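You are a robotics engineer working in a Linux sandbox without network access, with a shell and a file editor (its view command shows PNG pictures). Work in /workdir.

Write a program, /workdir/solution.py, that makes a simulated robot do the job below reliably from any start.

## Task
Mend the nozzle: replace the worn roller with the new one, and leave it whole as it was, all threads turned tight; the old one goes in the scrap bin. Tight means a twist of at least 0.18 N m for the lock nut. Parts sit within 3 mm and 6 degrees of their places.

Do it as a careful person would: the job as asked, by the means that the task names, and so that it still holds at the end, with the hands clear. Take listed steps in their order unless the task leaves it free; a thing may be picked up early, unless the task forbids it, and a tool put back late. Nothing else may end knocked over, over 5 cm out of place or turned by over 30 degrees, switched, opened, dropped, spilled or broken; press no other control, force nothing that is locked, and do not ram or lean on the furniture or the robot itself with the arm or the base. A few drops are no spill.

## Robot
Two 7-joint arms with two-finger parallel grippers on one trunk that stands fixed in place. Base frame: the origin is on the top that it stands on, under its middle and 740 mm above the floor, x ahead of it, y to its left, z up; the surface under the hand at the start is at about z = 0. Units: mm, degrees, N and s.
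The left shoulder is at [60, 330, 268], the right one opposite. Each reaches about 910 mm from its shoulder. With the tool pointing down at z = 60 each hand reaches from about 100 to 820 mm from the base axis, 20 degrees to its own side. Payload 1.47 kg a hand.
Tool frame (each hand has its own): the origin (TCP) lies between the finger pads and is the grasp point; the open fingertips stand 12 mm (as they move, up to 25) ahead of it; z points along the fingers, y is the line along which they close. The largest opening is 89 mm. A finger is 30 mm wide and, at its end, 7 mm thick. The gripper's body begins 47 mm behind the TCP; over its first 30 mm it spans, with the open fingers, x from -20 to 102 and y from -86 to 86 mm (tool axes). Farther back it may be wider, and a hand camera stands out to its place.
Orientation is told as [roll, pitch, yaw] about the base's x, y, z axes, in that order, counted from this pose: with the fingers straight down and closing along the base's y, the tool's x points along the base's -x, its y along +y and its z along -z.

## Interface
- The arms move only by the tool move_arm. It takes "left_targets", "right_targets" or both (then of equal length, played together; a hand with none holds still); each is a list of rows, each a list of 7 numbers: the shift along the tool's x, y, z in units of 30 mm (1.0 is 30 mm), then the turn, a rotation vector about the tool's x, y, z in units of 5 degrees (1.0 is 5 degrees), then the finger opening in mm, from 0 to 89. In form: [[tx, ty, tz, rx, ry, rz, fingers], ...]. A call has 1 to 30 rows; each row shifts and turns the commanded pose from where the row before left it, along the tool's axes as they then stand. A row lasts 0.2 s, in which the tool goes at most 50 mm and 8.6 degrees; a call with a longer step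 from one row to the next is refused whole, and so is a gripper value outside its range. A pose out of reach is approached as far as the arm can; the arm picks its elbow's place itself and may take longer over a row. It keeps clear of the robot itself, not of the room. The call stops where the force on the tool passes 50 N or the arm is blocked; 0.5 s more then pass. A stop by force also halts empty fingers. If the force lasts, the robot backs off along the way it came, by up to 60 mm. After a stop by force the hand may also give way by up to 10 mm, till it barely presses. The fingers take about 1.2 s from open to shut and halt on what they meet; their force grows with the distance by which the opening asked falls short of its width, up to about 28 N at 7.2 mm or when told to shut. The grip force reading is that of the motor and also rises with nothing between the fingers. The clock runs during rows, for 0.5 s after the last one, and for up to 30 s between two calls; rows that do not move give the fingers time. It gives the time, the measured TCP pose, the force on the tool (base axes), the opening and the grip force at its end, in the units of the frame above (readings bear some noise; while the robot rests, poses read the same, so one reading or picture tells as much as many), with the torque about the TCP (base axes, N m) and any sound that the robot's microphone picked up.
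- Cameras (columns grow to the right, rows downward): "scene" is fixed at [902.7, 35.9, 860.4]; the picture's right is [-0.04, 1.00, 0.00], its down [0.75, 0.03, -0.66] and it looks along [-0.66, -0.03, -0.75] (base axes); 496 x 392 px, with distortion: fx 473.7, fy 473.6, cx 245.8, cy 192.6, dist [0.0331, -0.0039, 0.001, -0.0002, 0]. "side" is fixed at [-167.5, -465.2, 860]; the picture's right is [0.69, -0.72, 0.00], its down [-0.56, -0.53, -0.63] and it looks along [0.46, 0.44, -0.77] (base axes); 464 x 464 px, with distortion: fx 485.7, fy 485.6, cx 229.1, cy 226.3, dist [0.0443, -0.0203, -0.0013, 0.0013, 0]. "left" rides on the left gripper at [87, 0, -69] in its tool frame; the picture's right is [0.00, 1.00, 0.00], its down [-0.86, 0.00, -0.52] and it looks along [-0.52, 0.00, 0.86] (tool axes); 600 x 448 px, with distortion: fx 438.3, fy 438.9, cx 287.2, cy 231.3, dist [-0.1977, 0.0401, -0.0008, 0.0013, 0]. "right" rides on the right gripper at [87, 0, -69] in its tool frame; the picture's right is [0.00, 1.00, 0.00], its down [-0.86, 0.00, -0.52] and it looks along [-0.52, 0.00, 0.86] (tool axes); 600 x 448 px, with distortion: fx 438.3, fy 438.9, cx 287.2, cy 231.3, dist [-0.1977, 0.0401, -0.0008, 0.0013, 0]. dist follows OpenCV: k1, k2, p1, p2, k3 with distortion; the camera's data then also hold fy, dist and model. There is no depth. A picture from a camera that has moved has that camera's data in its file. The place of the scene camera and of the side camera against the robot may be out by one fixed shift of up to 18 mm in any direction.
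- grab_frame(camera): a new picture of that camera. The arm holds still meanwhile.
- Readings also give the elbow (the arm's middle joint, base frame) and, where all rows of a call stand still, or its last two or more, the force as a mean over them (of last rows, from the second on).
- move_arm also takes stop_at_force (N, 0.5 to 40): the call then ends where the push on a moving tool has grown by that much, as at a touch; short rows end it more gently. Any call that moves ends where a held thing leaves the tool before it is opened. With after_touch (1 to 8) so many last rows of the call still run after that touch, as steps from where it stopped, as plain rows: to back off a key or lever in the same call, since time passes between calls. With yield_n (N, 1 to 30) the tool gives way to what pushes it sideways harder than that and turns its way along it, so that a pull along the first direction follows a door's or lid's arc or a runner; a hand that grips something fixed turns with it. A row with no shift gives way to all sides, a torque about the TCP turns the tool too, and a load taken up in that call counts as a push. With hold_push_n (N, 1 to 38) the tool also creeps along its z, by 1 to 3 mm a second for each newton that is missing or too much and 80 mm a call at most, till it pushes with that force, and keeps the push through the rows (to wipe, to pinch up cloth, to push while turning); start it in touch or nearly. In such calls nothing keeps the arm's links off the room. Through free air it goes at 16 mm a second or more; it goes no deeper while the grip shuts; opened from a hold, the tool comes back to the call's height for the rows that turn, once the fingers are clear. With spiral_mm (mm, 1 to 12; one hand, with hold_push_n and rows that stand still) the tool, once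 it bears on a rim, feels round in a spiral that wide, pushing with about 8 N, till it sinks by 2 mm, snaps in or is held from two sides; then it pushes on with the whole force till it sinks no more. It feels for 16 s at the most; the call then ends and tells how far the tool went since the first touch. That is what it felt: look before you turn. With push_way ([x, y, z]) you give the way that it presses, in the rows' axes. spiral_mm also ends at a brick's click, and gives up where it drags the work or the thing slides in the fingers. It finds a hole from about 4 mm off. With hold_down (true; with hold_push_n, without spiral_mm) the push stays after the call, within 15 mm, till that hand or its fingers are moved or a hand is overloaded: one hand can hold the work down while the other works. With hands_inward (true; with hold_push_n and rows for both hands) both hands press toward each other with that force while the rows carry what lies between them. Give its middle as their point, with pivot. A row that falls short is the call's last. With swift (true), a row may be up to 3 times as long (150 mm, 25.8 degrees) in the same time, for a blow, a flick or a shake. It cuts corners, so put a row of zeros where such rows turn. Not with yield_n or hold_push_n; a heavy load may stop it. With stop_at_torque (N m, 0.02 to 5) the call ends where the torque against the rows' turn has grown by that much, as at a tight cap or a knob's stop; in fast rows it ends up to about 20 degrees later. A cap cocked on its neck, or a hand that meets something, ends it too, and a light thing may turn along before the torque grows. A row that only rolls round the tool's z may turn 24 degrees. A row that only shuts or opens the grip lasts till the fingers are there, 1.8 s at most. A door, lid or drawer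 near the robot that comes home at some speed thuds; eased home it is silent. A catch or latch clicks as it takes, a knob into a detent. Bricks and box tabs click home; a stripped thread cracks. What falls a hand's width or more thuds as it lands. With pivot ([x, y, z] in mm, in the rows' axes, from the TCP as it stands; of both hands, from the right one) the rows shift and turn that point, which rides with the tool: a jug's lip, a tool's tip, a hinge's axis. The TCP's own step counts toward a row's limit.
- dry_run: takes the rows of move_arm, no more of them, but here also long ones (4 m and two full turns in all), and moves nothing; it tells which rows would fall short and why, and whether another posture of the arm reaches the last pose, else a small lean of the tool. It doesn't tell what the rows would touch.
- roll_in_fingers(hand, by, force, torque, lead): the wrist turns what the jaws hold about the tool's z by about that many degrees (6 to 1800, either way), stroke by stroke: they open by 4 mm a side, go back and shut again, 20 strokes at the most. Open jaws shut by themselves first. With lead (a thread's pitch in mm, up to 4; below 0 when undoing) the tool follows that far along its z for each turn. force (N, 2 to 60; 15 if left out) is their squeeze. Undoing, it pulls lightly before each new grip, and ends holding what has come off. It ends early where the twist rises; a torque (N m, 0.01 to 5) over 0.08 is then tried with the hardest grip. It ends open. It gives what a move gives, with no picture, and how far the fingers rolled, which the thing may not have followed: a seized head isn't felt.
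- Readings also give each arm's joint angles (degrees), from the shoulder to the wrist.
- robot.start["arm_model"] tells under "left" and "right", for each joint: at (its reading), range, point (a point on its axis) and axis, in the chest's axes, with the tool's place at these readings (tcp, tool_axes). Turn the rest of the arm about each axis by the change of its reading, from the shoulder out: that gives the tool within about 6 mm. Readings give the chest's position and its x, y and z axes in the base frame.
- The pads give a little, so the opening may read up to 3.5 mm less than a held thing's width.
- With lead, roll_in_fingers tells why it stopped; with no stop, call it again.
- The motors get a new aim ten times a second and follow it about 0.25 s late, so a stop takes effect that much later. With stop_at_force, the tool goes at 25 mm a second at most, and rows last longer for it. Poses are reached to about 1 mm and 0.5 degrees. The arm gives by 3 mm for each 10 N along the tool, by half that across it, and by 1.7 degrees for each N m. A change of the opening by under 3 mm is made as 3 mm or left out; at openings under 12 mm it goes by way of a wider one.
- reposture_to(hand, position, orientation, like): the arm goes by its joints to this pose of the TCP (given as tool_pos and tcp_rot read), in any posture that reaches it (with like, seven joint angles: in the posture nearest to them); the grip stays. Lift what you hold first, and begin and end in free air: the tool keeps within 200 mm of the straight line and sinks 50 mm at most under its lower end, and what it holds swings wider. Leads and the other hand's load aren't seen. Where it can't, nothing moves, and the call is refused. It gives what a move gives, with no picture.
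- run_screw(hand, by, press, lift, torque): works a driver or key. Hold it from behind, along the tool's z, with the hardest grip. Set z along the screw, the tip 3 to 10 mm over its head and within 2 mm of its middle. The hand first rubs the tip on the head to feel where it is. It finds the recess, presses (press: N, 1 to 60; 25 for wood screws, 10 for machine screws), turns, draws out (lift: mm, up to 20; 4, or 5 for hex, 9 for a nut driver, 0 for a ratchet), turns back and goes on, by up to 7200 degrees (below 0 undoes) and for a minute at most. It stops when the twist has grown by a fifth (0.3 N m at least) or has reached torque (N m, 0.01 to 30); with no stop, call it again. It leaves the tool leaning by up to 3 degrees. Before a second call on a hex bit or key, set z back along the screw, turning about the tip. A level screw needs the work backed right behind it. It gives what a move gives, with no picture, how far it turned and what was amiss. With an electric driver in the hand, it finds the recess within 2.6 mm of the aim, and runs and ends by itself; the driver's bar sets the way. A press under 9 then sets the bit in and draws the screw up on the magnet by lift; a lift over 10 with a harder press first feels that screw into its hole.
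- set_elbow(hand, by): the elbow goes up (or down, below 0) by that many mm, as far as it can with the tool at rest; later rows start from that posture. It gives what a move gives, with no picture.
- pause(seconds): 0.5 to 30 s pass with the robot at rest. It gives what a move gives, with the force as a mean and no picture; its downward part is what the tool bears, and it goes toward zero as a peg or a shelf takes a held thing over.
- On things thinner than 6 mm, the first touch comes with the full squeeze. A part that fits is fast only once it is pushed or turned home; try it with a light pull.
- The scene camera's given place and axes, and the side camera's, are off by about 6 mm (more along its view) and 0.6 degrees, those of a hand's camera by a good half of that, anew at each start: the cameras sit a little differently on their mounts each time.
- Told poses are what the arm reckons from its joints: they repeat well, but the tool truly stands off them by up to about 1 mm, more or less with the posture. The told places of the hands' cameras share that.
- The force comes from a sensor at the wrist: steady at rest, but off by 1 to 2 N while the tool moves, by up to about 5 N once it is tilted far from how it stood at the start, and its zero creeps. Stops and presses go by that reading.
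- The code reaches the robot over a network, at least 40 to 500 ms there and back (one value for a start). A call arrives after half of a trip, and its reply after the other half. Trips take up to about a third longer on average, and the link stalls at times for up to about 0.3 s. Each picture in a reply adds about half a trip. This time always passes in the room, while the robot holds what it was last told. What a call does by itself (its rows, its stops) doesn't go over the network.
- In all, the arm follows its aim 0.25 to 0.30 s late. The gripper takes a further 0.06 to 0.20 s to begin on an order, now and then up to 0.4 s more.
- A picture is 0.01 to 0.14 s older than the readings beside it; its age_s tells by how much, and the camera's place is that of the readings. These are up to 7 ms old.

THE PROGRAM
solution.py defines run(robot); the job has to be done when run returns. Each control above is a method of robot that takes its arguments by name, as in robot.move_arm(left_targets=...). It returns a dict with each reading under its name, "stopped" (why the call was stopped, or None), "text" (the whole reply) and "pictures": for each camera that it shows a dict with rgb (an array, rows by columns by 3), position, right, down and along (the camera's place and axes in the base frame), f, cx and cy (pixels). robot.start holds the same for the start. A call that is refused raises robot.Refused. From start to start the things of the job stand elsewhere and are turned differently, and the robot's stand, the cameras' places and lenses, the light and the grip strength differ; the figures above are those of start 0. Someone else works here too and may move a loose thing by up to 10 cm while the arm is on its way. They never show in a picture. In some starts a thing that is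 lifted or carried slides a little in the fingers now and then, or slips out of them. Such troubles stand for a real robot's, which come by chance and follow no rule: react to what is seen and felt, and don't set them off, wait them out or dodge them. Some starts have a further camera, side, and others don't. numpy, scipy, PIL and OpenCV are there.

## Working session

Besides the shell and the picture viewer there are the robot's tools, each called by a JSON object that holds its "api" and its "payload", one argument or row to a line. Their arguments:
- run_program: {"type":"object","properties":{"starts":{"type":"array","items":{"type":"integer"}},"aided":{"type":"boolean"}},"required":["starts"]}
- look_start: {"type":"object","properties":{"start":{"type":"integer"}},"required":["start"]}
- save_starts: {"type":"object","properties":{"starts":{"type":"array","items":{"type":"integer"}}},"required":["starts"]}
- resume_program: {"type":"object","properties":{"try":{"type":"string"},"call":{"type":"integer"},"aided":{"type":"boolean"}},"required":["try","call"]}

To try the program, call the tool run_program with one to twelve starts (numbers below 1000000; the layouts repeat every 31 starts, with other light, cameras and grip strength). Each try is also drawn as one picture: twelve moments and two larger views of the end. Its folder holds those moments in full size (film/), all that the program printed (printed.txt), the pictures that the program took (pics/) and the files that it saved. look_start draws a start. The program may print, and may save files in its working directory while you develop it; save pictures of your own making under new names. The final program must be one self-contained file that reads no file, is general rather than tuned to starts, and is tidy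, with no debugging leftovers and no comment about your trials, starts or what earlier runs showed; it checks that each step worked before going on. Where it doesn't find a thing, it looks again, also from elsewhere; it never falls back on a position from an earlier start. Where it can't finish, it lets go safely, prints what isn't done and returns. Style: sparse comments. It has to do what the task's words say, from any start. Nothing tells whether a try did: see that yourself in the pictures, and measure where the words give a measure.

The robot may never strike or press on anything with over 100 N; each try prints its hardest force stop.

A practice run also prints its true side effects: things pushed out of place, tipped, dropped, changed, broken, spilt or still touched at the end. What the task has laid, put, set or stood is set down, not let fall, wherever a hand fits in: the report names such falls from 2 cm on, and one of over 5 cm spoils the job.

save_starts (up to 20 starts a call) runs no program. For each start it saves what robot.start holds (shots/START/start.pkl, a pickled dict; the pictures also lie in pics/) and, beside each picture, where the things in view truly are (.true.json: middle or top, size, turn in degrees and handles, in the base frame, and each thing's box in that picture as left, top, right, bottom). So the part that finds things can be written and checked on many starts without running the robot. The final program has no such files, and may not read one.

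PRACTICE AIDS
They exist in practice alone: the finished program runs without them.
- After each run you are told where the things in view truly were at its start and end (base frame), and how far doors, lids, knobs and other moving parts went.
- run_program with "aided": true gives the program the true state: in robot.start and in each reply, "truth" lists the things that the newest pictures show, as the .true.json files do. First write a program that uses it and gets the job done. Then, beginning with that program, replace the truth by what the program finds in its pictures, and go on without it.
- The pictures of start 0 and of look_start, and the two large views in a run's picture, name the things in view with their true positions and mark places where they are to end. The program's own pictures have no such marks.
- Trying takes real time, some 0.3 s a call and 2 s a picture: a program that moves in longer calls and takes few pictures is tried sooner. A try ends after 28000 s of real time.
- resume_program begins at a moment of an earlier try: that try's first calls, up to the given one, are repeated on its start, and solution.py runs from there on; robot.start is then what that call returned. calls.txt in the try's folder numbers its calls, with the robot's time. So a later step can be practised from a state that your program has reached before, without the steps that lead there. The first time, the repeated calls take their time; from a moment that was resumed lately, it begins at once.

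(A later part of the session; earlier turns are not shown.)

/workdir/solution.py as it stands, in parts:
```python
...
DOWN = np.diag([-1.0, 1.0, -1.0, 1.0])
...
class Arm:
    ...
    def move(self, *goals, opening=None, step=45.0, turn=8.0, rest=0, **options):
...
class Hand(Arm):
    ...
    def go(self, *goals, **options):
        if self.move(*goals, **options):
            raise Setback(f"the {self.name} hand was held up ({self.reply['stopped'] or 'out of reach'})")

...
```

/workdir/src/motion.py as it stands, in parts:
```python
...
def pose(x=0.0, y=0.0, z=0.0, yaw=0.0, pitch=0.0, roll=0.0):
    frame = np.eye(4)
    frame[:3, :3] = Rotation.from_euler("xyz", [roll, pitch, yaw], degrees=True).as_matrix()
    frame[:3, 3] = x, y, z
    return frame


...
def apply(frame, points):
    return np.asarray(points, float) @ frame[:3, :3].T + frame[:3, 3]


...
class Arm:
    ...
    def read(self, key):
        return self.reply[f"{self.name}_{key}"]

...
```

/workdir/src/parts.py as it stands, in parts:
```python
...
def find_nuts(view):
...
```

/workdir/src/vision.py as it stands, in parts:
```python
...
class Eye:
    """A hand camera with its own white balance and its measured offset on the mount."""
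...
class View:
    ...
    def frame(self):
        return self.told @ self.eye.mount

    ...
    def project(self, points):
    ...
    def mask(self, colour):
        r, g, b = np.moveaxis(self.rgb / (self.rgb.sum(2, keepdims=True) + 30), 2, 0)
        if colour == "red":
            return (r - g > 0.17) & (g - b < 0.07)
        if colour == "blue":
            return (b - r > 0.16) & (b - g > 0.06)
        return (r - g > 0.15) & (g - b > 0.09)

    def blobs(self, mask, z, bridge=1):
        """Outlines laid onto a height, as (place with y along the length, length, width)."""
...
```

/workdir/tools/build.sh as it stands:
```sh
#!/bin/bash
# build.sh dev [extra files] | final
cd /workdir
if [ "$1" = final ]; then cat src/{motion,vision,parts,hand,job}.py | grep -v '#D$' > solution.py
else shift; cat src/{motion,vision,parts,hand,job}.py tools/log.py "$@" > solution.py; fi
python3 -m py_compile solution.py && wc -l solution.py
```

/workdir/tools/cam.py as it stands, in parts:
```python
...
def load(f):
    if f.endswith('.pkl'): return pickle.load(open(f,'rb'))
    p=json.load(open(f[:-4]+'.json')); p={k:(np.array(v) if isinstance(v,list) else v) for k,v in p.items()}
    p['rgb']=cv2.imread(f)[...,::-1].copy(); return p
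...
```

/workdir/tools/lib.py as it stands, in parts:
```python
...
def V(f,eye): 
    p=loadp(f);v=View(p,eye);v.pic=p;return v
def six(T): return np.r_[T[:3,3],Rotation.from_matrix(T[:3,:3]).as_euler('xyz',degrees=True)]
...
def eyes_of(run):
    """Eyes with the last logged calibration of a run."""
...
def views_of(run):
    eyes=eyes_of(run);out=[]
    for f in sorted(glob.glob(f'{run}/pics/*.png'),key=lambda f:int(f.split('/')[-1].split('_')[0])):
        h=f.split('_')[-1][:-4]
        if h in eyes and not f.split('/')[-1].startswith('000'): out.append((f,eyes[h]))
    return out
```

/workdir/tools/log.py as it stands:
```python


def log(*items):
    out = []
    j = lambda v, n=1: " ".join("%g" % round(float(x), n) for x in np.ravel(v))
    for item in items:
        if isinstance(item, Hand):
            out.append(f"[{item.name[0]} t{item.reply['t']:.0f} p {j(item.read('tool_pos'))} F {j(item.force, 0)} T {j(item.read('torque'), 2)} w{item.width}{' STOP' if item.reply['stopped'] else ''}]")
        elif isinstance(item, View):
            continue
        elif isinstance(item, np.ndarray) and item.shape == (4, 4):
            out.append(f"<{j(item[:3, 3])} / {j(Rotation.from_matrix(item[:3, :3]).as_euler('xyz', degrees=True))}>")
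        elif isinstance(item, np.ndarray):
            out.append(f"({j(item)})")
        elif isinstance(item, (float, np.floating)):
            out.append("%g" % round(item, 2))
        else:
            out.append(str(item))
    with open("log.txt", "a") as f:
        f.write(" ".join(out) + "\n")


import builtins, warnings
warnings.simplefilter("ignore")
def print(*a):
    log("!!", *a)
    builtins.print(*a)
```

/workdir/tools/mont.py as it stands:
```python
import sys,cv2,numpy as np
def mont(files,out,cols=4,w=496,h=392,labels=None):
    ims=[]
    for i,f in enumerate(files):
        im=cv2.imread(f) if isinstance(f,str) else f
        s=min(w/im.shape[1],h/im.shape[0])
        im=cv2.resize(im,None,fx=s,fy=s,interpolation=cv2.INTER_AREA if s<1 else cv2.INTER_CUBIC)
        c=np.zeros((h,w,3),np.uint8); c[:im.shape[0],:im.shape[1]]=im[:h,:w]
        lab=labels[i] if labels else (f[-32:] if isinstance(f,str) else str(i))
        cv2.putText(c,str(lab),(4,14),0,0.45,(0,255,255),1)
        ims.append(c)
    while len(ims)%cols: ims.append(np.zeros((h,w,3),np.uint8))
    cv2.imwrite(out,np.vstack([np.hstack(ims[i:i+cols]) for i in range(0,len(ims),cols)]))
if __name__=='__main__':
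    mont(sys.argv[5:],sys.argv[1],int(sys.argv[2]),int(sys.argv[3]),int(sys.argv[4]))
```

View /tmp/a.png

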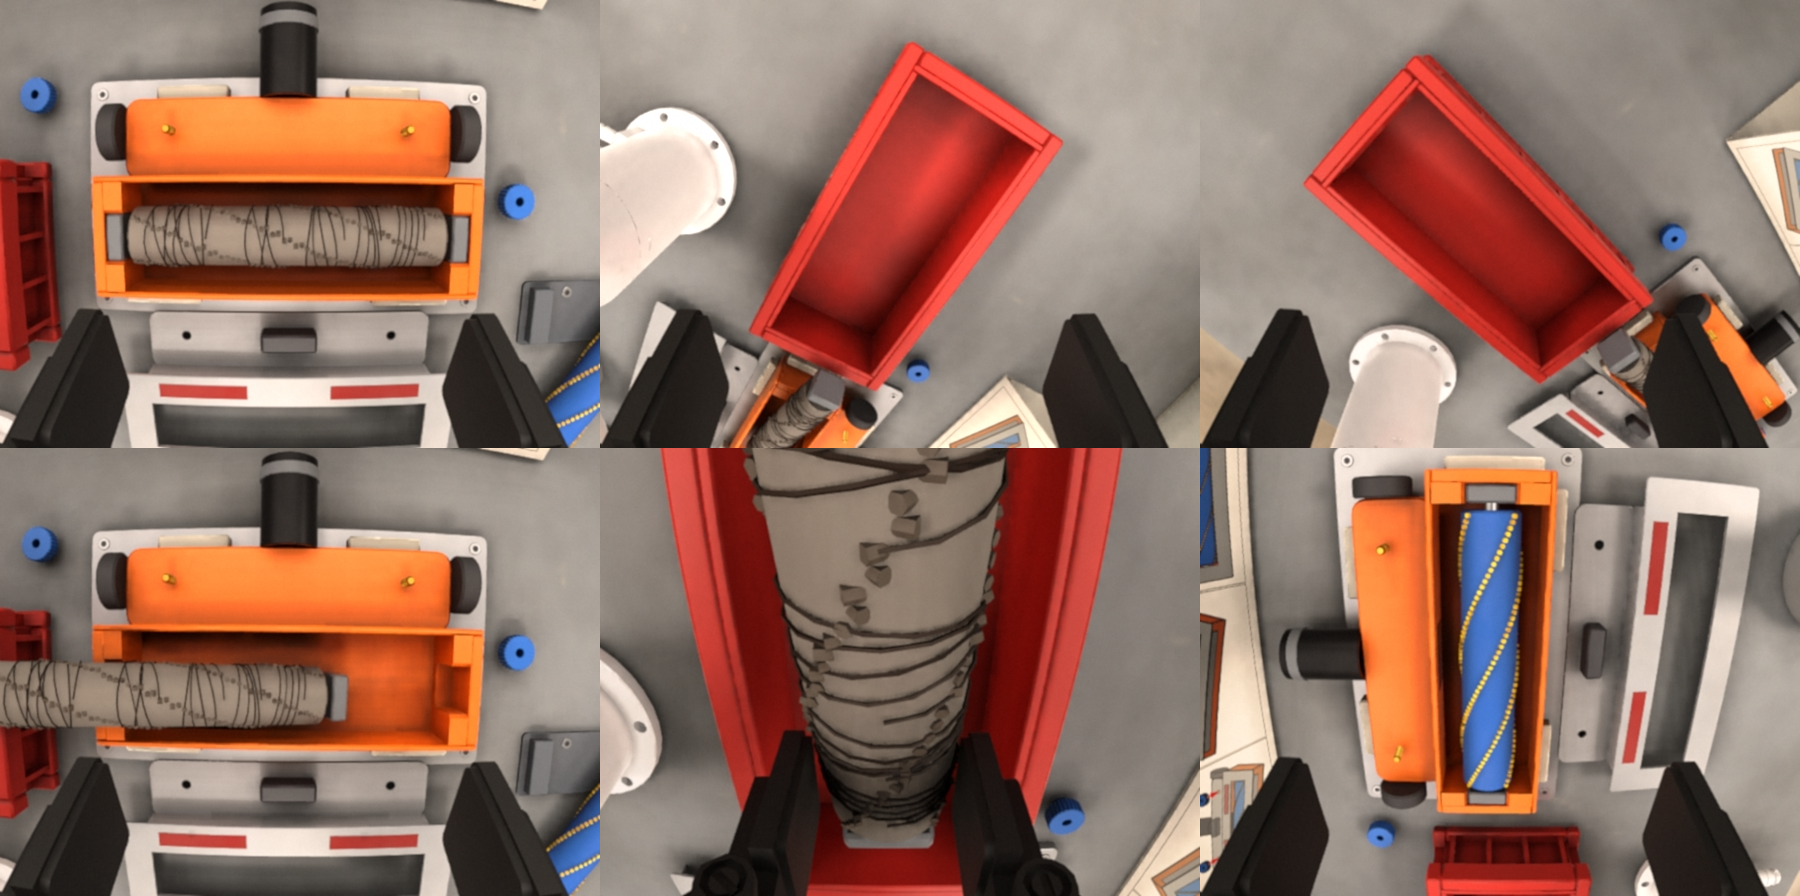

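```bash
cd /workdir; ls runs/023_start3/pics | grep png | sed -n '18,32p' | tr '\n' ' '; python3 - <<'E'
exec(open('/workdir/tools/lib.py').read())
vs=views_of('runs/023_start3')
ims=[]
for f,e in vs[15:21]:
    v=V(f,e);n=find_nuts(v);print(f,six(v.tool),[six(p) for p in n],[(p[:2,3].round(),round(l),round(w)) for p,l,w in v.blobs(v.mask('blue'),30)])
    ims.append(cv2.imread(f))
cv2.imwrite('/tmp/a.png',np.vstack([np.hstack(ims[:3]),np.hstack(ims[3:6])]))
E
```

```text
042_right.png 044_right.png 047_right.png 128_right.png 131_right.png 134_right.png 137_right.png 139_right.png 143_right.png 145_right.png 149_right.png 152_right.png 155_right.png 158_right.png 161_right.png runs/023_start3/pics/047_right.png [ 352.81 -211.2   139.73 -179.82    0.08  -90.06] [array([353.16, -34.3 ,  36.18,   1.07,  -0.88,  -3.47]), array([162.25, -47.65,  25.55,   7.88,  13.45, -10.09]), array([ 352.39, -205.23,   47.15,   -0.04,   -0.01,   -0.46])] [(array([353., -28.]), 42, 31), (array([157., -46.]), 31, 22), (array([164., -77.]), 67, 42), (array([ 180., -124.]), 51, 43), (array([ 174., -163.]), 25, 11), (array([ 352., -194.]), 34, 30)]
runs/023_start3/pics/128_right.png [ 397.   -302.31  196.29 -179.66   -7.91  149.99] [array([ 422.8 , -318.7 ,   16.7 ,   -0.16,    0.  ,   58.42])] [(array([ 562., -450.]), 26, 13), (array([ 590., -387.]), 20, 11), (array([ 553., -429.]), 49, 17), (array([ 590., -321.]), 13, 11), (array([ 546., -396.]), 53, 16), (array([ 535., -376.]), 27, 15), (array([ 555., -310.]), 17, 10), (array([ 555., -290.]), 41, 13), (array([ 554., -273.]), 17, 10), (array([ 650., -160.]), 51, 20), (array([ 566., -226.]), 15, 9), (array([ 558., -161.]), 13, 12), (array([ 419., -316.]), 28, 24)]
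runs/023_start3/pics/131_right.png [ 366.08 -329.7   398.11 -179.84   -8.8    -0.3 ] [array([349.26, -42.8 ,  31.79,   0.13,  -0.18,  35.44]), array([ 424.73, -319.62,   10.96,    0.31,    0.39,   -0.96])] [(array([ 154., -234.]), 31, 12), (array([ 149., -200.]), 98, 26), (array([154., -53.]), 46, 17), (array([ 152., -149.]), 128, 26), (array([158., -92.]), 105, 27), (array([349., -42.]), 33, 28), (array([ 425., -320.]), 25, 25)]
runs/023_start3/pics/134_right.png [ 396.45 -302.92  194.7   179.82   -7.97  150.16] [array([ 423.64, -318.97,   14.66,    0.12,   -0.1 ,   58.48])] [(array([ 561., -449.]), 25, 10), (array([ 591., -387.]), 20, 11), (array([ 553., -428.]), 51, 17), (array([ 591., -321.]), 13, 12), (array([ 547., -396.]), 52, 16), (array([ 535., -376.]), 27, 15), (array([ 556., -310.]), 17, 10), (array([ 555., -291.]), 43, 12), (array([ 554., -272.]), 17, 10), (array([ 652., -159.]), 52, 20), (array([ 566., -225.]), 15, 9), (array([ 558., -161.]), 13, 12), (array([ 418., -315.]), 27, 24)]
runs/023_start3/pics/137_right.png [ 365.4  -329.97  397.99  179.99   -8.88    0.13] [array([349.14, -42.62,  31.16,   0.15,  -0.04,  -2.97]), array([ 424.76, -319.63,    9.91,    0.26,    0.29,   -0.57])] [(array([ 155., -234.]), 31, 12), (array([ 149., -199.]), 98, 26), (array([154., -53.]), 46, 18), (array([ 152., -149.]), 129, 27), (array([158., -93.]), 106, 27), (array([348., -42.]), 32, 28), (array([ 425., -320.]), 25, 25)]
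runs/023_start3/pics/139_right.png [ 396.99 -303.07  194.08 -179.95   -7.84  150.06] [array([ 423.16, -318.7 ,   15.9 ,   -0.16,   -0.19,   59.66])] [(array([ 561., -450.]), 24, 11), (array([ 591., -387.]), 20, 11), (array([ 552., -428.]), 50, 17), (array([ 591., -321.]), 13, 12), (array([ 547., -396.]), 53, 16), (array([ 535., -376.]), 27, 15), (array([ 556., -312.]), 17, 10), (array([ 555., -290.]), 42, 13), (array([ 554., -272.]), 16, 10), (array([ 652., -160.]), 50, 18), (array([ 566., -226.]), 15, 10), (array([ 558., -161.]), 13, 12), (array([ 418., -316.]), 27, 24)]
```

View /tmp/a.png

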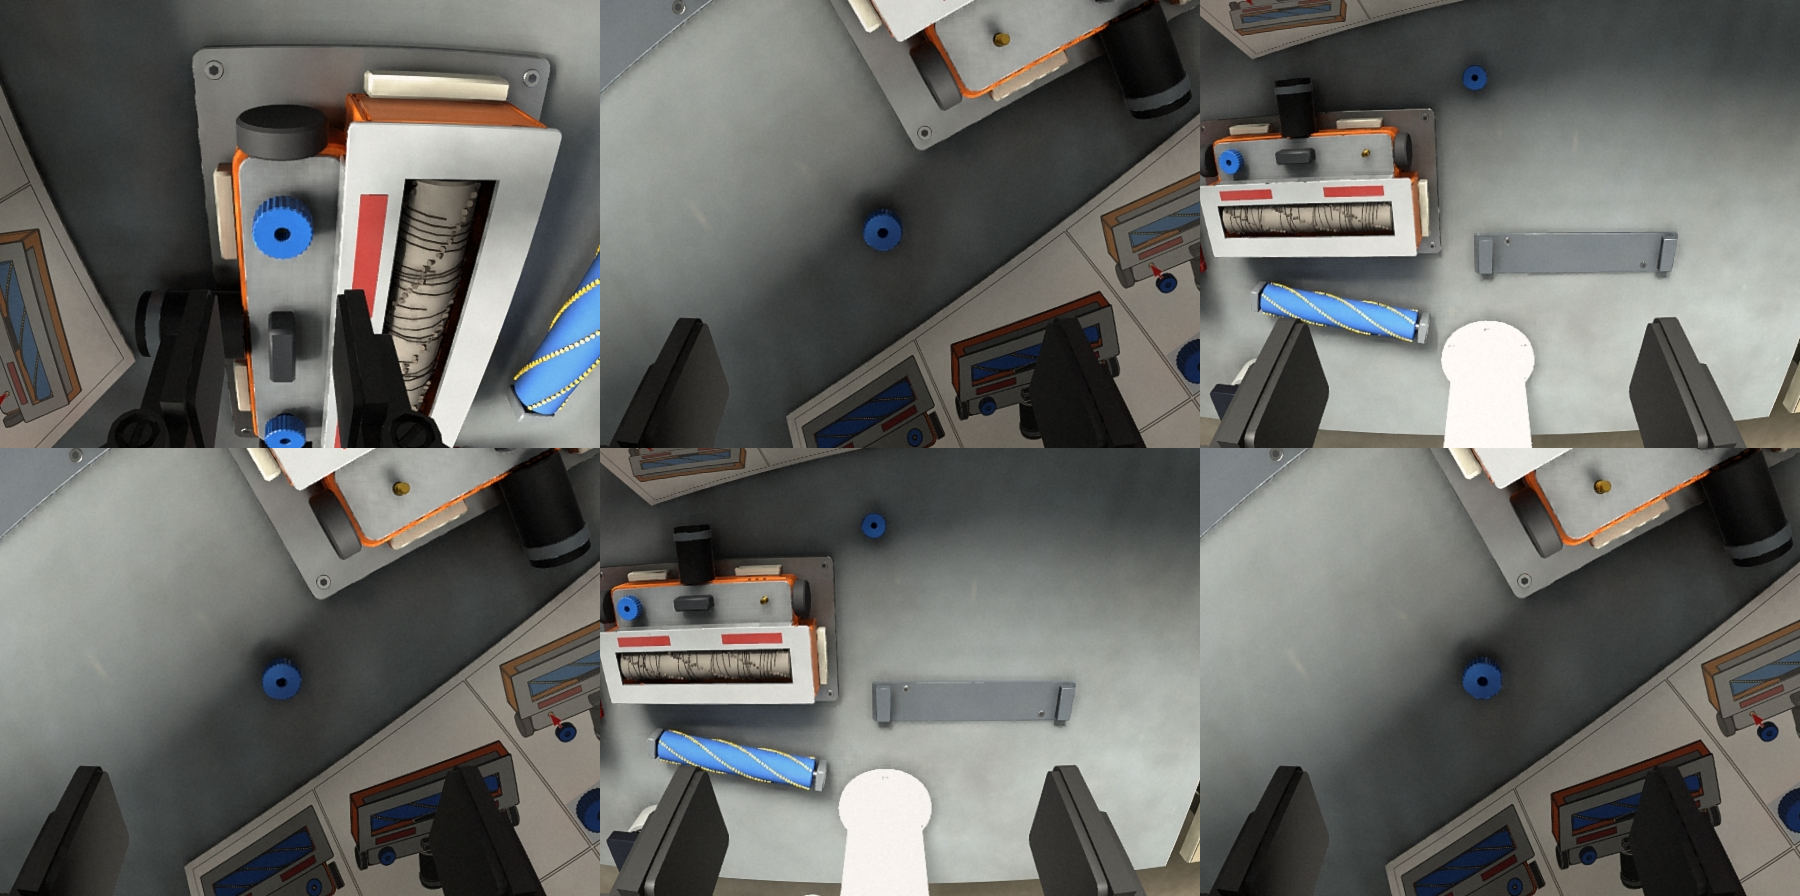

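```bash
cd /workdir; python3 - <<'E'
exec(open('/workdir/tools/lib.py').read())
# list the pictures that look at the open nozzle / bin, per run
for s in (1,17,5,7,23,26,28,9,13):
    run=f'runs/023_start{s}'
    out=[]
    for f,e in views_of(run):
        d=json.load(open(f[:-4]+'.json'))
        n=int(f.split('/')[-1].split('_')[0])
        if 215<n<330: out.append(f"{f.split('/')[-1][:5]}({d['position'][0]:.0f},{d['position'][1]:.0f},{d['position'][2]:.0f})")
    print(s,' '.join(out[4:24]))
E
ls runs/011_start0/*.pkl
```

```text
1 231_l(378,-36,271) 234_l(350,-68,204) 246_l(212,-57,252) 248_l(229,74,252) 250_l(232,499,403) 252_l(408,425,403) 254_l(321,20,320) 263_l(264,432,202) 269_l(223,496,401) 272_l(401,423,401) 274_l(375,234,401) 279_r(439,-329,480) 284_l(439,331,480) 286_l(439,-0,479) 288_l(305,497,400) 291_l(422,345,401) 293_l(303,194,401) 298_r(440,-330,480) 302_l(439,330,479) 304_l(440,-0,480)
17 228_r(352,-68,204) 240_r(269,-461,251) 243_r(393,-410,251) 248_l(379,230,403) 250_l(404,420,404) 252_l(319,20,320) 262_l(265,433,204) 274_l(226,497,402) 276_l(404,424,401) 278_l(377,235,403) 285_r(440,-330,480) 289_l(440,330,480) 291_l(440,1,479) 293_l(307,497,402) 295_l(423,346,402) 297_l(306,194,401) 303_r(440,-328,480) 308_l(441,331,479) 310_l(441,1,480) 312_l(308,497,402)
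5 235_l(217,-10,264) 237_l(234,122,264) 240_l(187,529,404) 243_l(380,505,403) 246_l(319,70,320) 255_l(187,530,397) 257_l(377,505,399) 259_l(320,69,320) 268_l(265,483,206) 277_r(125,-65,290) 280_r(250,-116,292) 283_r(321,68,320) 286_r(41,-95,172) 292_r(285,194,196) 308_l(286,-40,324) 310_l(391,41,325) 312_l(215,-11,254) 314_l(232,122,255) 317_l(322,71,320) 320_l(206,-18,175)
7 236_l(372,507,402) 238_l(396,318,403) 242_l(320,71,321) 250_l(264,484,190) 259_r(269,-67,289) 262_r(145,-117,288) 265_r(320,71,320) 268_r(352,-98,175) 273_r(283,182,195) 288_l(286,-38,321) 291_l(388,41,323) 294_l(211,-4,252) 296_l(229,128,252) 299_l(319,71,320) 302_l(203,-14,170) 307_l(352,-14,176) 316_l(257,-34,285) 318_l(381,16,284) 322_r(319,-38,278) 326_r(341,-211,276)
23 231_l(352,-67,204) 243_l(212,-58,252) 246_l(230,74,252) 248_l(228,498,402) 250_l(405,424,403) 252_l(320,20,319) 259_l(266,432,192) 268_r(360,-222,288) 272_r(379,-356,288) 274_r(320,20,320) 277_r(383,-373,173) 282_r(282,129,196) 298_l(281,-91,323) 301_l(387,-10,323) 303_l(228,-34,250) 306_l(211,97,252) 308_l(318,18,321) 311_l(202,-68,169) 316_l(352,-68,175) 325_l(257,-88,285)
26 235_l(216,-58,259) 238_l(233,74,259) 241_l(205,-67,174) 253_l(215,-58,257) 255_l(234,75,258) 257_l(231,491,404) 259_l(407,420,402) 261_l(320,19,321) 268_l(264,430,193) 278_r(311,-43,285) 280_r(393,-150,286) 283_r(121,-103,173) 300_r(326,-299,289) 304_r(327,-454,290) 306_r(319,19,320) 309_r(404,-496,172) 315_r(284,129,193)
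28 238_r(336,-530,251) 241_r(337,-318,251) 245_l(348,159,403) 247_l(422,337,402) 249_l(319,-31,321) 257_l(266,208,192) 266_r(353,-221,284) 268_r(370,-353,286) 270_r(320,-29,321) 274_r(200,-362,180) 281_r(284,66,193) 296_r(283,77,323) 298_r(390,-6,323) 300_r(335,-530,251) 302_r(336,-318,252) 305_r(320,-30,320) 310_r(432,-336,171) 315_r(352,55,178) 323_r(256,75,285) 326_r(379,23,285)
9 226_l(351,-16,204) 238_l(212,-9,250) 241_l(229,123,250) 244_l(182,532,403) 247_l(374,510,404) 249_l(320,70,320) 258_l(265,482,203) 268_r(367,-204,285) 271_r(236,-187,286) 275_r(325,-391,289) 277_r(406,-285,289) 282_r(325,-393,288) 284_r(406,-287,289) 288_r(325,-393,289) 290_r(406,-287,288) 294_r(326,-393,290) 298_r(407,-286,288) 303_r(326,-392,288) 305_r(407,-286,288) 309_r(325,-394,287)
13 230_r(351,58,204) 241_r(212,46,271) 243_r(228,-88,271) 248_l(348,157,403) 250_l(422,335,403) 252_l(320,-28,319) 261_l(264,206,204) 271_r(406,-291,288) 273_r(405,-481,288) 276_r(352,-268,171) 284_r(326,-282,285) 286_r(409,-482,285) 289_r(420,-486,172) 296_r(408,-482,287) 299_r(277,-466,286) 302_r(419,-490,172) 309_r(409,-483,288) 311_r(277,-465,288) 315_r(419,-490,172) 322_r(381,-494,287)
runs/011_start0/b0.pkl
runs/011_start0/e0.pkl
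runs/011_start0/e1.pkl
runs/011_start0/e2.pkl
runs/011_start0/e3.pkl
runs/011_start0/e4.pkl
runs/011_start0/in0.pkl
runs/011_start0/in1.pkl
runs/011_start0/in2.pkl
runs/011_start0/in3.pkl
runs/011_start0/plate0.pkl
runs/011_start0/r0.pkl
runs/011_start0/r1.pkl
runs/011_start0/tab0.pkl
runs/011_start0/tab1.pkl
runs/011_start0/tab1a.pkl
runs/011_start0/tab2.pkl
runs/011_start0/tab3.pkl
```

```bash
cd /workdir; cat > /tmp/wl.py <<'E'
exec(open('/workdir/tools/lib.py').read())
L=[(1,'254_left'),(1,'272_left'),(1,'284_left'),(17,'252_left'),(17,'276_left'),(17,'289_left'),(5,'259_left'),(7,'242_left'),(23,'252_left'),(26,'261_left'),(28,'249_left'),(13,'252_left'),(9,'249_left'),(23,'303_left'),(7,'236_left'),(5,'255_left')]
EY={s:eyes_of(f'runs/023_start{s}') for s in {s for s,_ in L}}
VS=[V(f'runs/023_start{s}/pics/{n}.png',EY[s][n.split('_')[1]]) for s,n in L]
E
cat > /tmp/t.py <<'E'
exec(open('/tmp/wl.py').read())
ims=[]
for v in VS:
    rgb=cv2.GaussianBlur(v.rgb,(0,0),1.2)
    r,g,b=np.moveaxis(rgb/(rgb.sum(2,keepdims=True)+30),2,0)
    a=np.clip(v.rgb[...,::-1],0,255).astype(np.uint8)
    t=np.dstack([np.clip(128+(b-r)*1500,0,255),np.clip(128+(g-(r+b)/2)*3000,0,255),np.clip(128+(r-b)*1500,0,255)]).astype(np.uint8)
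    ims.append(cv2.resize(np.hstack([a,t]),None,fx=.4,fy=.4,interpolation=cv2.INTER_AREA))
cv2.imwrite('/tmp/a.png',np.vstack([np.hstack(ims[i:i+4]) for i in range(0,16,4)]))
E
python3 /tmp/t.py
```

```text
(no output)
```

View /tmp/a.png

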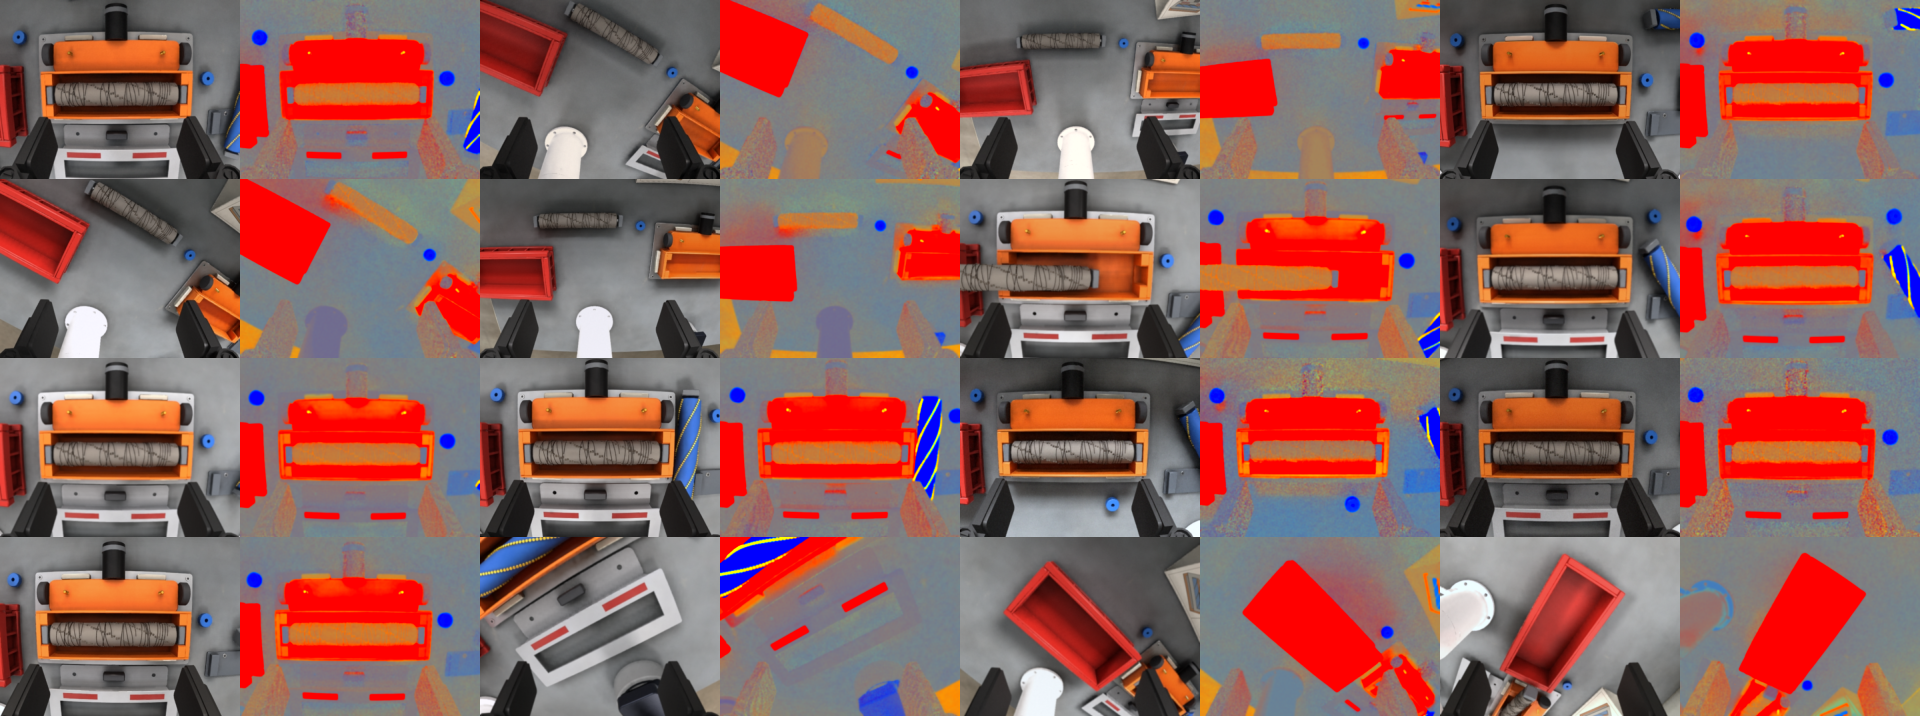

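```bash
cd /workdir; cat >> /tmp/wl.py <<'E'
e0=Eye(); V('runs/011_start0/e0.pkl',e0)
VS=VS[:13]+[V(f'runs/011_start0/{n}.pkl',e0) for n in ('b0','r0','in3')]+VS[13:]+[V('runs/023_start5/pics/268_left.png',EY[5]['left'])]
E
cat > /tmp/t.py <<'E'
exec(open('/tmp/wl.py').read())
def tan(v):
    rgb=cv2.GaussianBlur(v.rgb,(0,0),1.2)
    r,g,b=np.moveaxis(rgb/(rgb.sum(2,keepdims=True)+30),2,0)
    return np.clip(np.minimum((g-b-0.005)/0.012,np.minimum((0.10-(r-g))/0.05,(0.06-(g-b))/0.02)),0,1)
ims=[]
for v in VS:
    a=np.clip(v.rgb[...,::-1],0,255).astype(np.uint8)
    t=np.dstack([tan(v)*255]*3).astype(np.uint8)
    ims.append(cv2.resize(np.hstack([a,t]),None,fx=.4,fy=.4,interpolation=cv2.INTER_AREA))
cv2.imwrite('/tmp/a.png',np.vstack([np.hstack(ims[i:i+4]) for i in range(0,20,4)]))
for (s,n),v in zip(L[:13],VS):
    if abs(v.frame[2,3]-320)<5 and s!=5:
        c=pose(284,v.frame[1,3],36)
        px=v.project(apply(c,[(x,y,15) for x in range(-10,11,2) for y in range(-80,80,2)])).round().astype(int)
        rgb=cv2.GaussianBlur(v.rgb,(0,0),1.2);r,g,b=np.moveaxis(rgb/(rgb.sum(2,keepdims=True)+30),2,0)
        print(s,np.percentile((r-g)[px[:,1],px[:,0]],[5,50,95])*100,np.percentile((g-b)[px[:,1],px[:,0]],[5,50,95])*100)
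E
python3 /tmp/t.py
```

```text
7 [2.29 2.64 4.36] [1.92 2.13 2.74]
23 [2.32 2.64 3.3 ] [1.88 2.09 2.66]
26 [2.34 2.72 3.68] [1.95 2.19 2.87]
13 [2.29 2.75 3.78] [1.89 2.29 2.98]
9 [2.53 2.96 3.97] [2.14 2.44 3.04]
```

View /tmp/a.png

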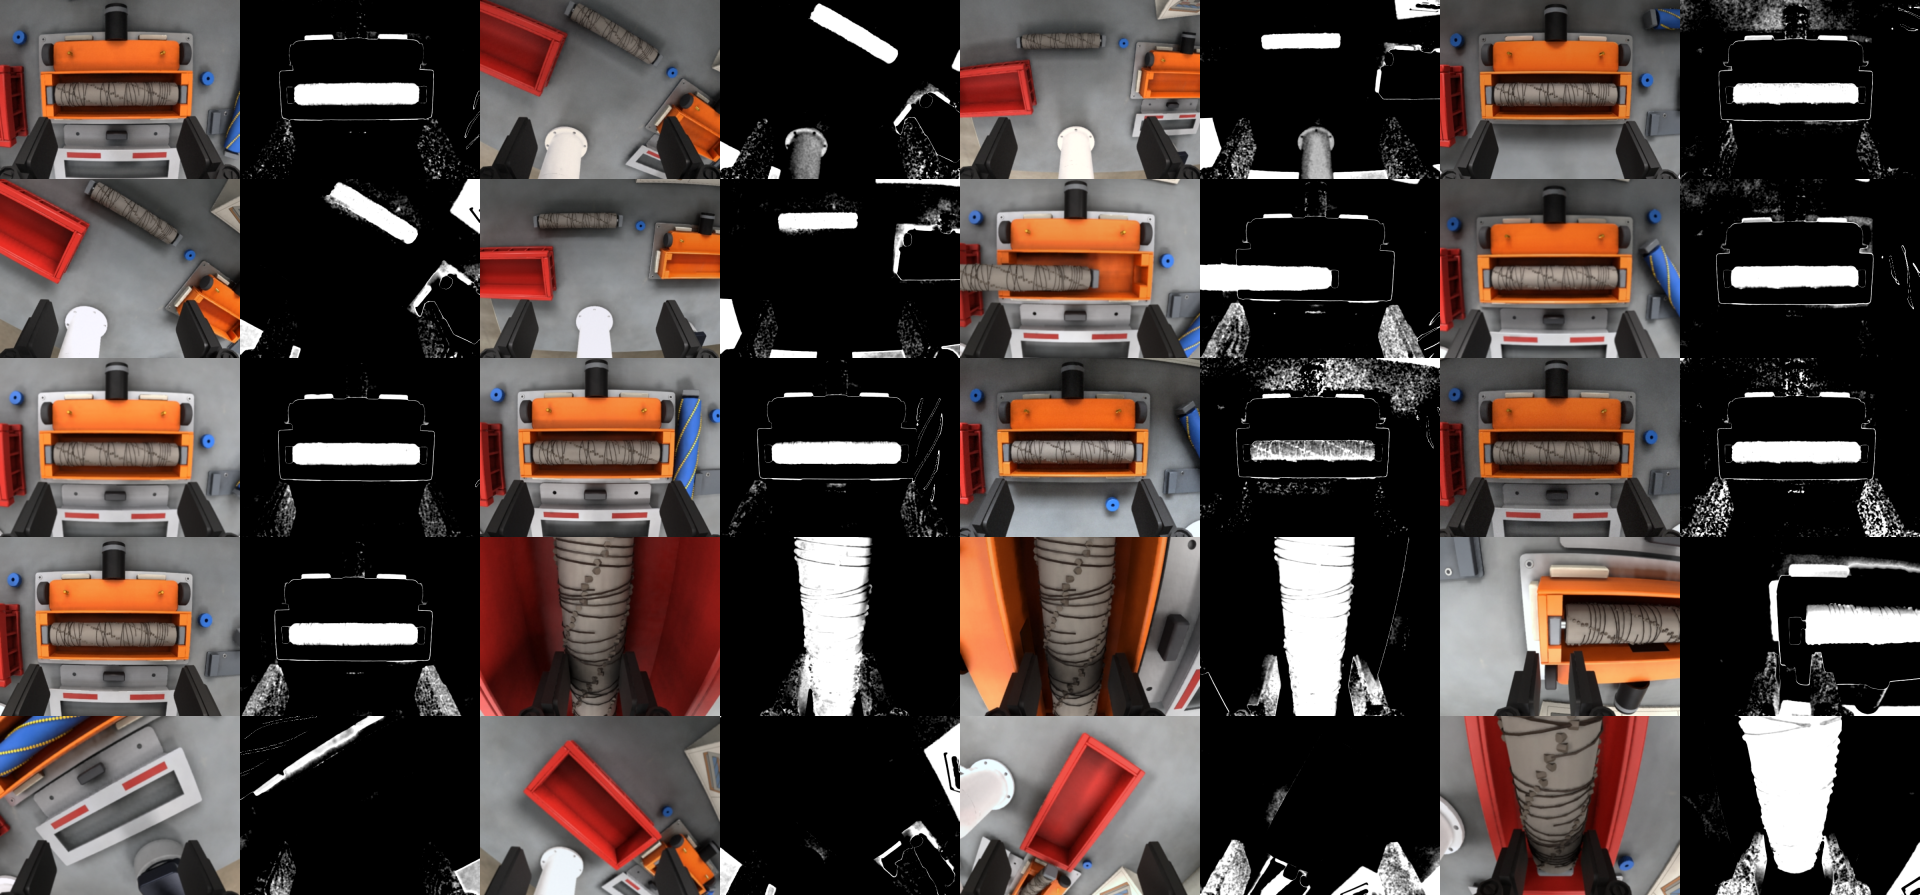

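```bash
cd /workdir; awk '$2>=484 && $2<=495' runs/023_start9/calls.txt | tr '\n' ';'; python3 - <<'E'
import pickle,json
s=pickle.load(open('/workdir/shots/9/start.pkl','rb'))
print([j['range'] for j in s['arm_model']['right']['joints']] if 'joints' in s['arm_model']['right'] else s['arm_model']['right'])
for k in range(0,31,3):
  for c in ('scene','side'):
    try: d=json.load(open(f'/workdir/shots/{k}/pics/000_{c}.true.json'))
    except: continue
    t=[t for t in d['things'] if t['name']=='leaflet']
    if t: print(k,{a:b for a,b in t[0].items() if a in('centre','size','yaw')});break
E
cat > /tmp/x.py <<'E'

def run(robot):
    h=Hand(robot,'right')
    J=lambda: print(h.reply['t'],h.read('joint angles'),h.read('elbow'),h.read('tool_pos'),h.read('tcp_rot'),h.reply['stopped'])
    J()
    h.go(pose(300,-495,350,180)@DOWN);J()
    h.reply=robot.reposture_to(hand='right',position=h.read('tool_pos'),orientation=h.read('tcp_rot'),like=[-34,-35,0,130,0,85,-34]);J()
    h.aim=h.tool
    for p in [(352,145,200,250),(352,145,130,270),(300,-495,350,180),(420,200,130,250),(300,-300,200,180),(300,-495,350,180)]:
        h.move(pose(*p)@DOWN);J()
E
tools/build.sh dev tools/dbg.py /tmp/x.py; sed -i 's/^def print/def _print/' solution.py
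```

```text
220 485.1 s move_arm;221 486.1 s move_arm;222 489.4 s move_arm;223 490.8 s set_elbow;224 493.2 s move_arm;225 493.4 s grab_frame;{'at': [-3.42, 17.75, 36.68, 91.11, -10.89, 74.79, -145.13], 'range': [[-175.0, 175.0], [-116.0, 118.0], [-175.0, 175.0], [-3.0, 181.0], [-175.0, 175.0], [-95.0, 178.0], [-175.0, 175.0]], 'point': [[60.0, -330.0, 0.0], [60.0, -330.0, 0.0], [149.2, -335.3, 279.1], [191.1, -306.4, 266.2], [487.1, -118.3, 249.6], [487.1, -118.3, 249.6], [549.5, -74.9, 152.6]], 'axis': [[0.0, 0.0, 1.0], [0.0596, 0.9982, 0.0], [0.3043, -0.0182, 0.9524], [-0.5201, 0.8345, 0.1821], [0.792, 0.551, -0.2629], [-0.5711, 0.8209, -0.0001], [-0.0004, -0.0004, -1.0]], 'slides': [False, False, False, False, False, False, False], 'tcp': [549.4, -75.0, 2.8], 'tool_axes': [[-1.0, 0.0007, 0.0004], [0.0007, 1.0, -0.0004], [-0.0004, -0.0004, -1.0]]}
0 {'centre': [581.0, 81.0, 133.0], 'size': [420.0, 193.0, 265.0], 'yaw': -100.0}
3 {'centre': [592.0, -260.0, 133.0], 'size': [420.0, 193.0, 265.0], 'yaw': -79.0}
6 {'centre': [578.0, -156.0, 133.0], 'size': [420.0, 193.0, 265.0], 'yaw': -89.0}
9 {'centre': [581.0, 3.0, 133.0], 'size': [420.0, 193.0, 265.0], 'yaw': -89.0}
12 {'centre': [608.0, 52.0, 133.0], 'size': [420.0, 193.0, 265.0], 'yaw': -87.0}
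15 {'centre': [571.0, 87.0, 133.0], 'size': [420.0, 193.0, 265.0], 'yaw': -92.0}
18 {'centre': [609.0, -150.0, 133.0], 'size': [420.0, 193.0, 265.0], 'yaw': -100.0}
21 {'centre': [580.0, 48.0, 133.0], 'size': [420.0, 193.0, 265.0], 'yaw': -85.0}
24 {'centre': [581.0, -65.0, 133.0], 'size': [420.0, 193.0, 265.0], 'yaw': -83.0}
27 {'centre': [620.0, 129.0, 133.0], 'size': [420.0, 193.0, 265.0], 'yaw': -89.0}
30 {'centre': [599.0, 7.0, 133.0], 'size': [420.0, 193.0, 265.0], 'yaw': -101.0}
1230 solution.py
```

{"api": "resume_program", "payload": {
  "try": "023_start9",
  "call": 225
}}

```text
start 9: the program ran to its end; ended at 521 s after 8 calls; force stops 0; side effects: none; picture: runs/025_start9/film.png
truly, at the start (base frame, mm): new roller middle [297.0, -286.0, 21.0], turned 102.0 degrees; sole plate middle [306.0, 70.0, 45.0], turned -90.0 degrees; lock nut middle [352.0, 146.0, 46.0], turned -90.0 degrees; lock nut middle [352.0, -6.0, 46.0], turned -90.0 degrees; worn roller middle [284.0, 70.0, 36.0], turned -90.0 degrees; scrap bin top [265.0, 395.0, 8.0], turned -90.0 degrees; leaflet middle [581.0, 3.0, 133.0], turned -89.0 degrees; scrap bin middle [265.0, 395.0, 35.0], turned -90.0 degrees; turbo nozzle middle [339.0, 70.0, 31.0], turned -90.0 degrees
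truly, at the end (base frame, mm): new roller middle [297.0, -286.0, 21.0], turned 102.0 degrees; sole plate middle [155.0, 68.0, 11.0], turned -90.0 degrees; lock nut middle [380.0, 256.0, 9.0], turned -46.0 degrees; lock nut middle [308.0, -100.0, 9.0], turned 89.0 degrees; worn roller middle [266.0, 395.0, 28.0], turned -90.0 degrees; scrap bin top [265.0, 395.0, 8.0], turned -90.0 degrees; scrap bin middle [265.0, 395.0, 35.0], turned -90.0 degrees
493.4 [-130.5, 58.0, 147.8, 160.5, -27.2, 66.8, -6.3] [-65.0, -518.9, 461.1] [313.5, -257.4, 204.3] [0.2, 8.1, -135.0] None
495.9 [-150.8, 51.8, 142.9, 126.3, -28.4, 98.3, -0.2] [-102.9, -457.1, 481.8] [301.4, -495.2, 350.2] [-0.2, -0.3, -180.0] None
499.9 [-32.9, -35.6, -1.0, 128.4, -0.7, 87.7, -33.6] [-48.1, -261.1, 536.8] [300.9, -495.0, 350.7] [-0.2, -0.4, 180.0] None
504.5 [11.0, 29.0, 57.7, 97.8, -26.2, 67.7, 5.8] [214.9, -255.0, 510.8] [352.9, 143.8, 199.9] [0.0, 0.2, -110.2] None
505.9 [10.9, 36.8, 57.6, 102.1, -35.1, 61.6, -9.1] [246.1, -249.3, 486.1] [351.6, 144.7, 129.4] [-0.1, -0.3, -89.7] None
510.2 [-40.4, -36.3, 3.7, 129.0, 2.5, 87.3, -37.3] [-37.9, -242.9, 535.2] [299.2, -496.2, 349.4] [-0.3, 0.2, 179.8] None
515.3 [24.1, 49.9, 49.5, 76.2, -38.1, 71.0, 5.4] [268.0, -192.9, 431.2] [419.6, 199.9, 128.7] [0.1, -0.2, -109.9] None
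519.3 [-22.8, -52.7, 26.1, 158.9, 21.5, 72.1, -13.2] [-120.0, -230.0, 482.8] [299.6, -299.0, 199.6] [0.1, 0.0, -180.0] None
521.3 [-37.6, -36.1, 2.0, 129.0, 1.3, 87.2, -36.0] [-42.0, -249.0, 535.9] [300.1, -495.1, 348.9] [-0.1, 0.0, 180.0] None
```

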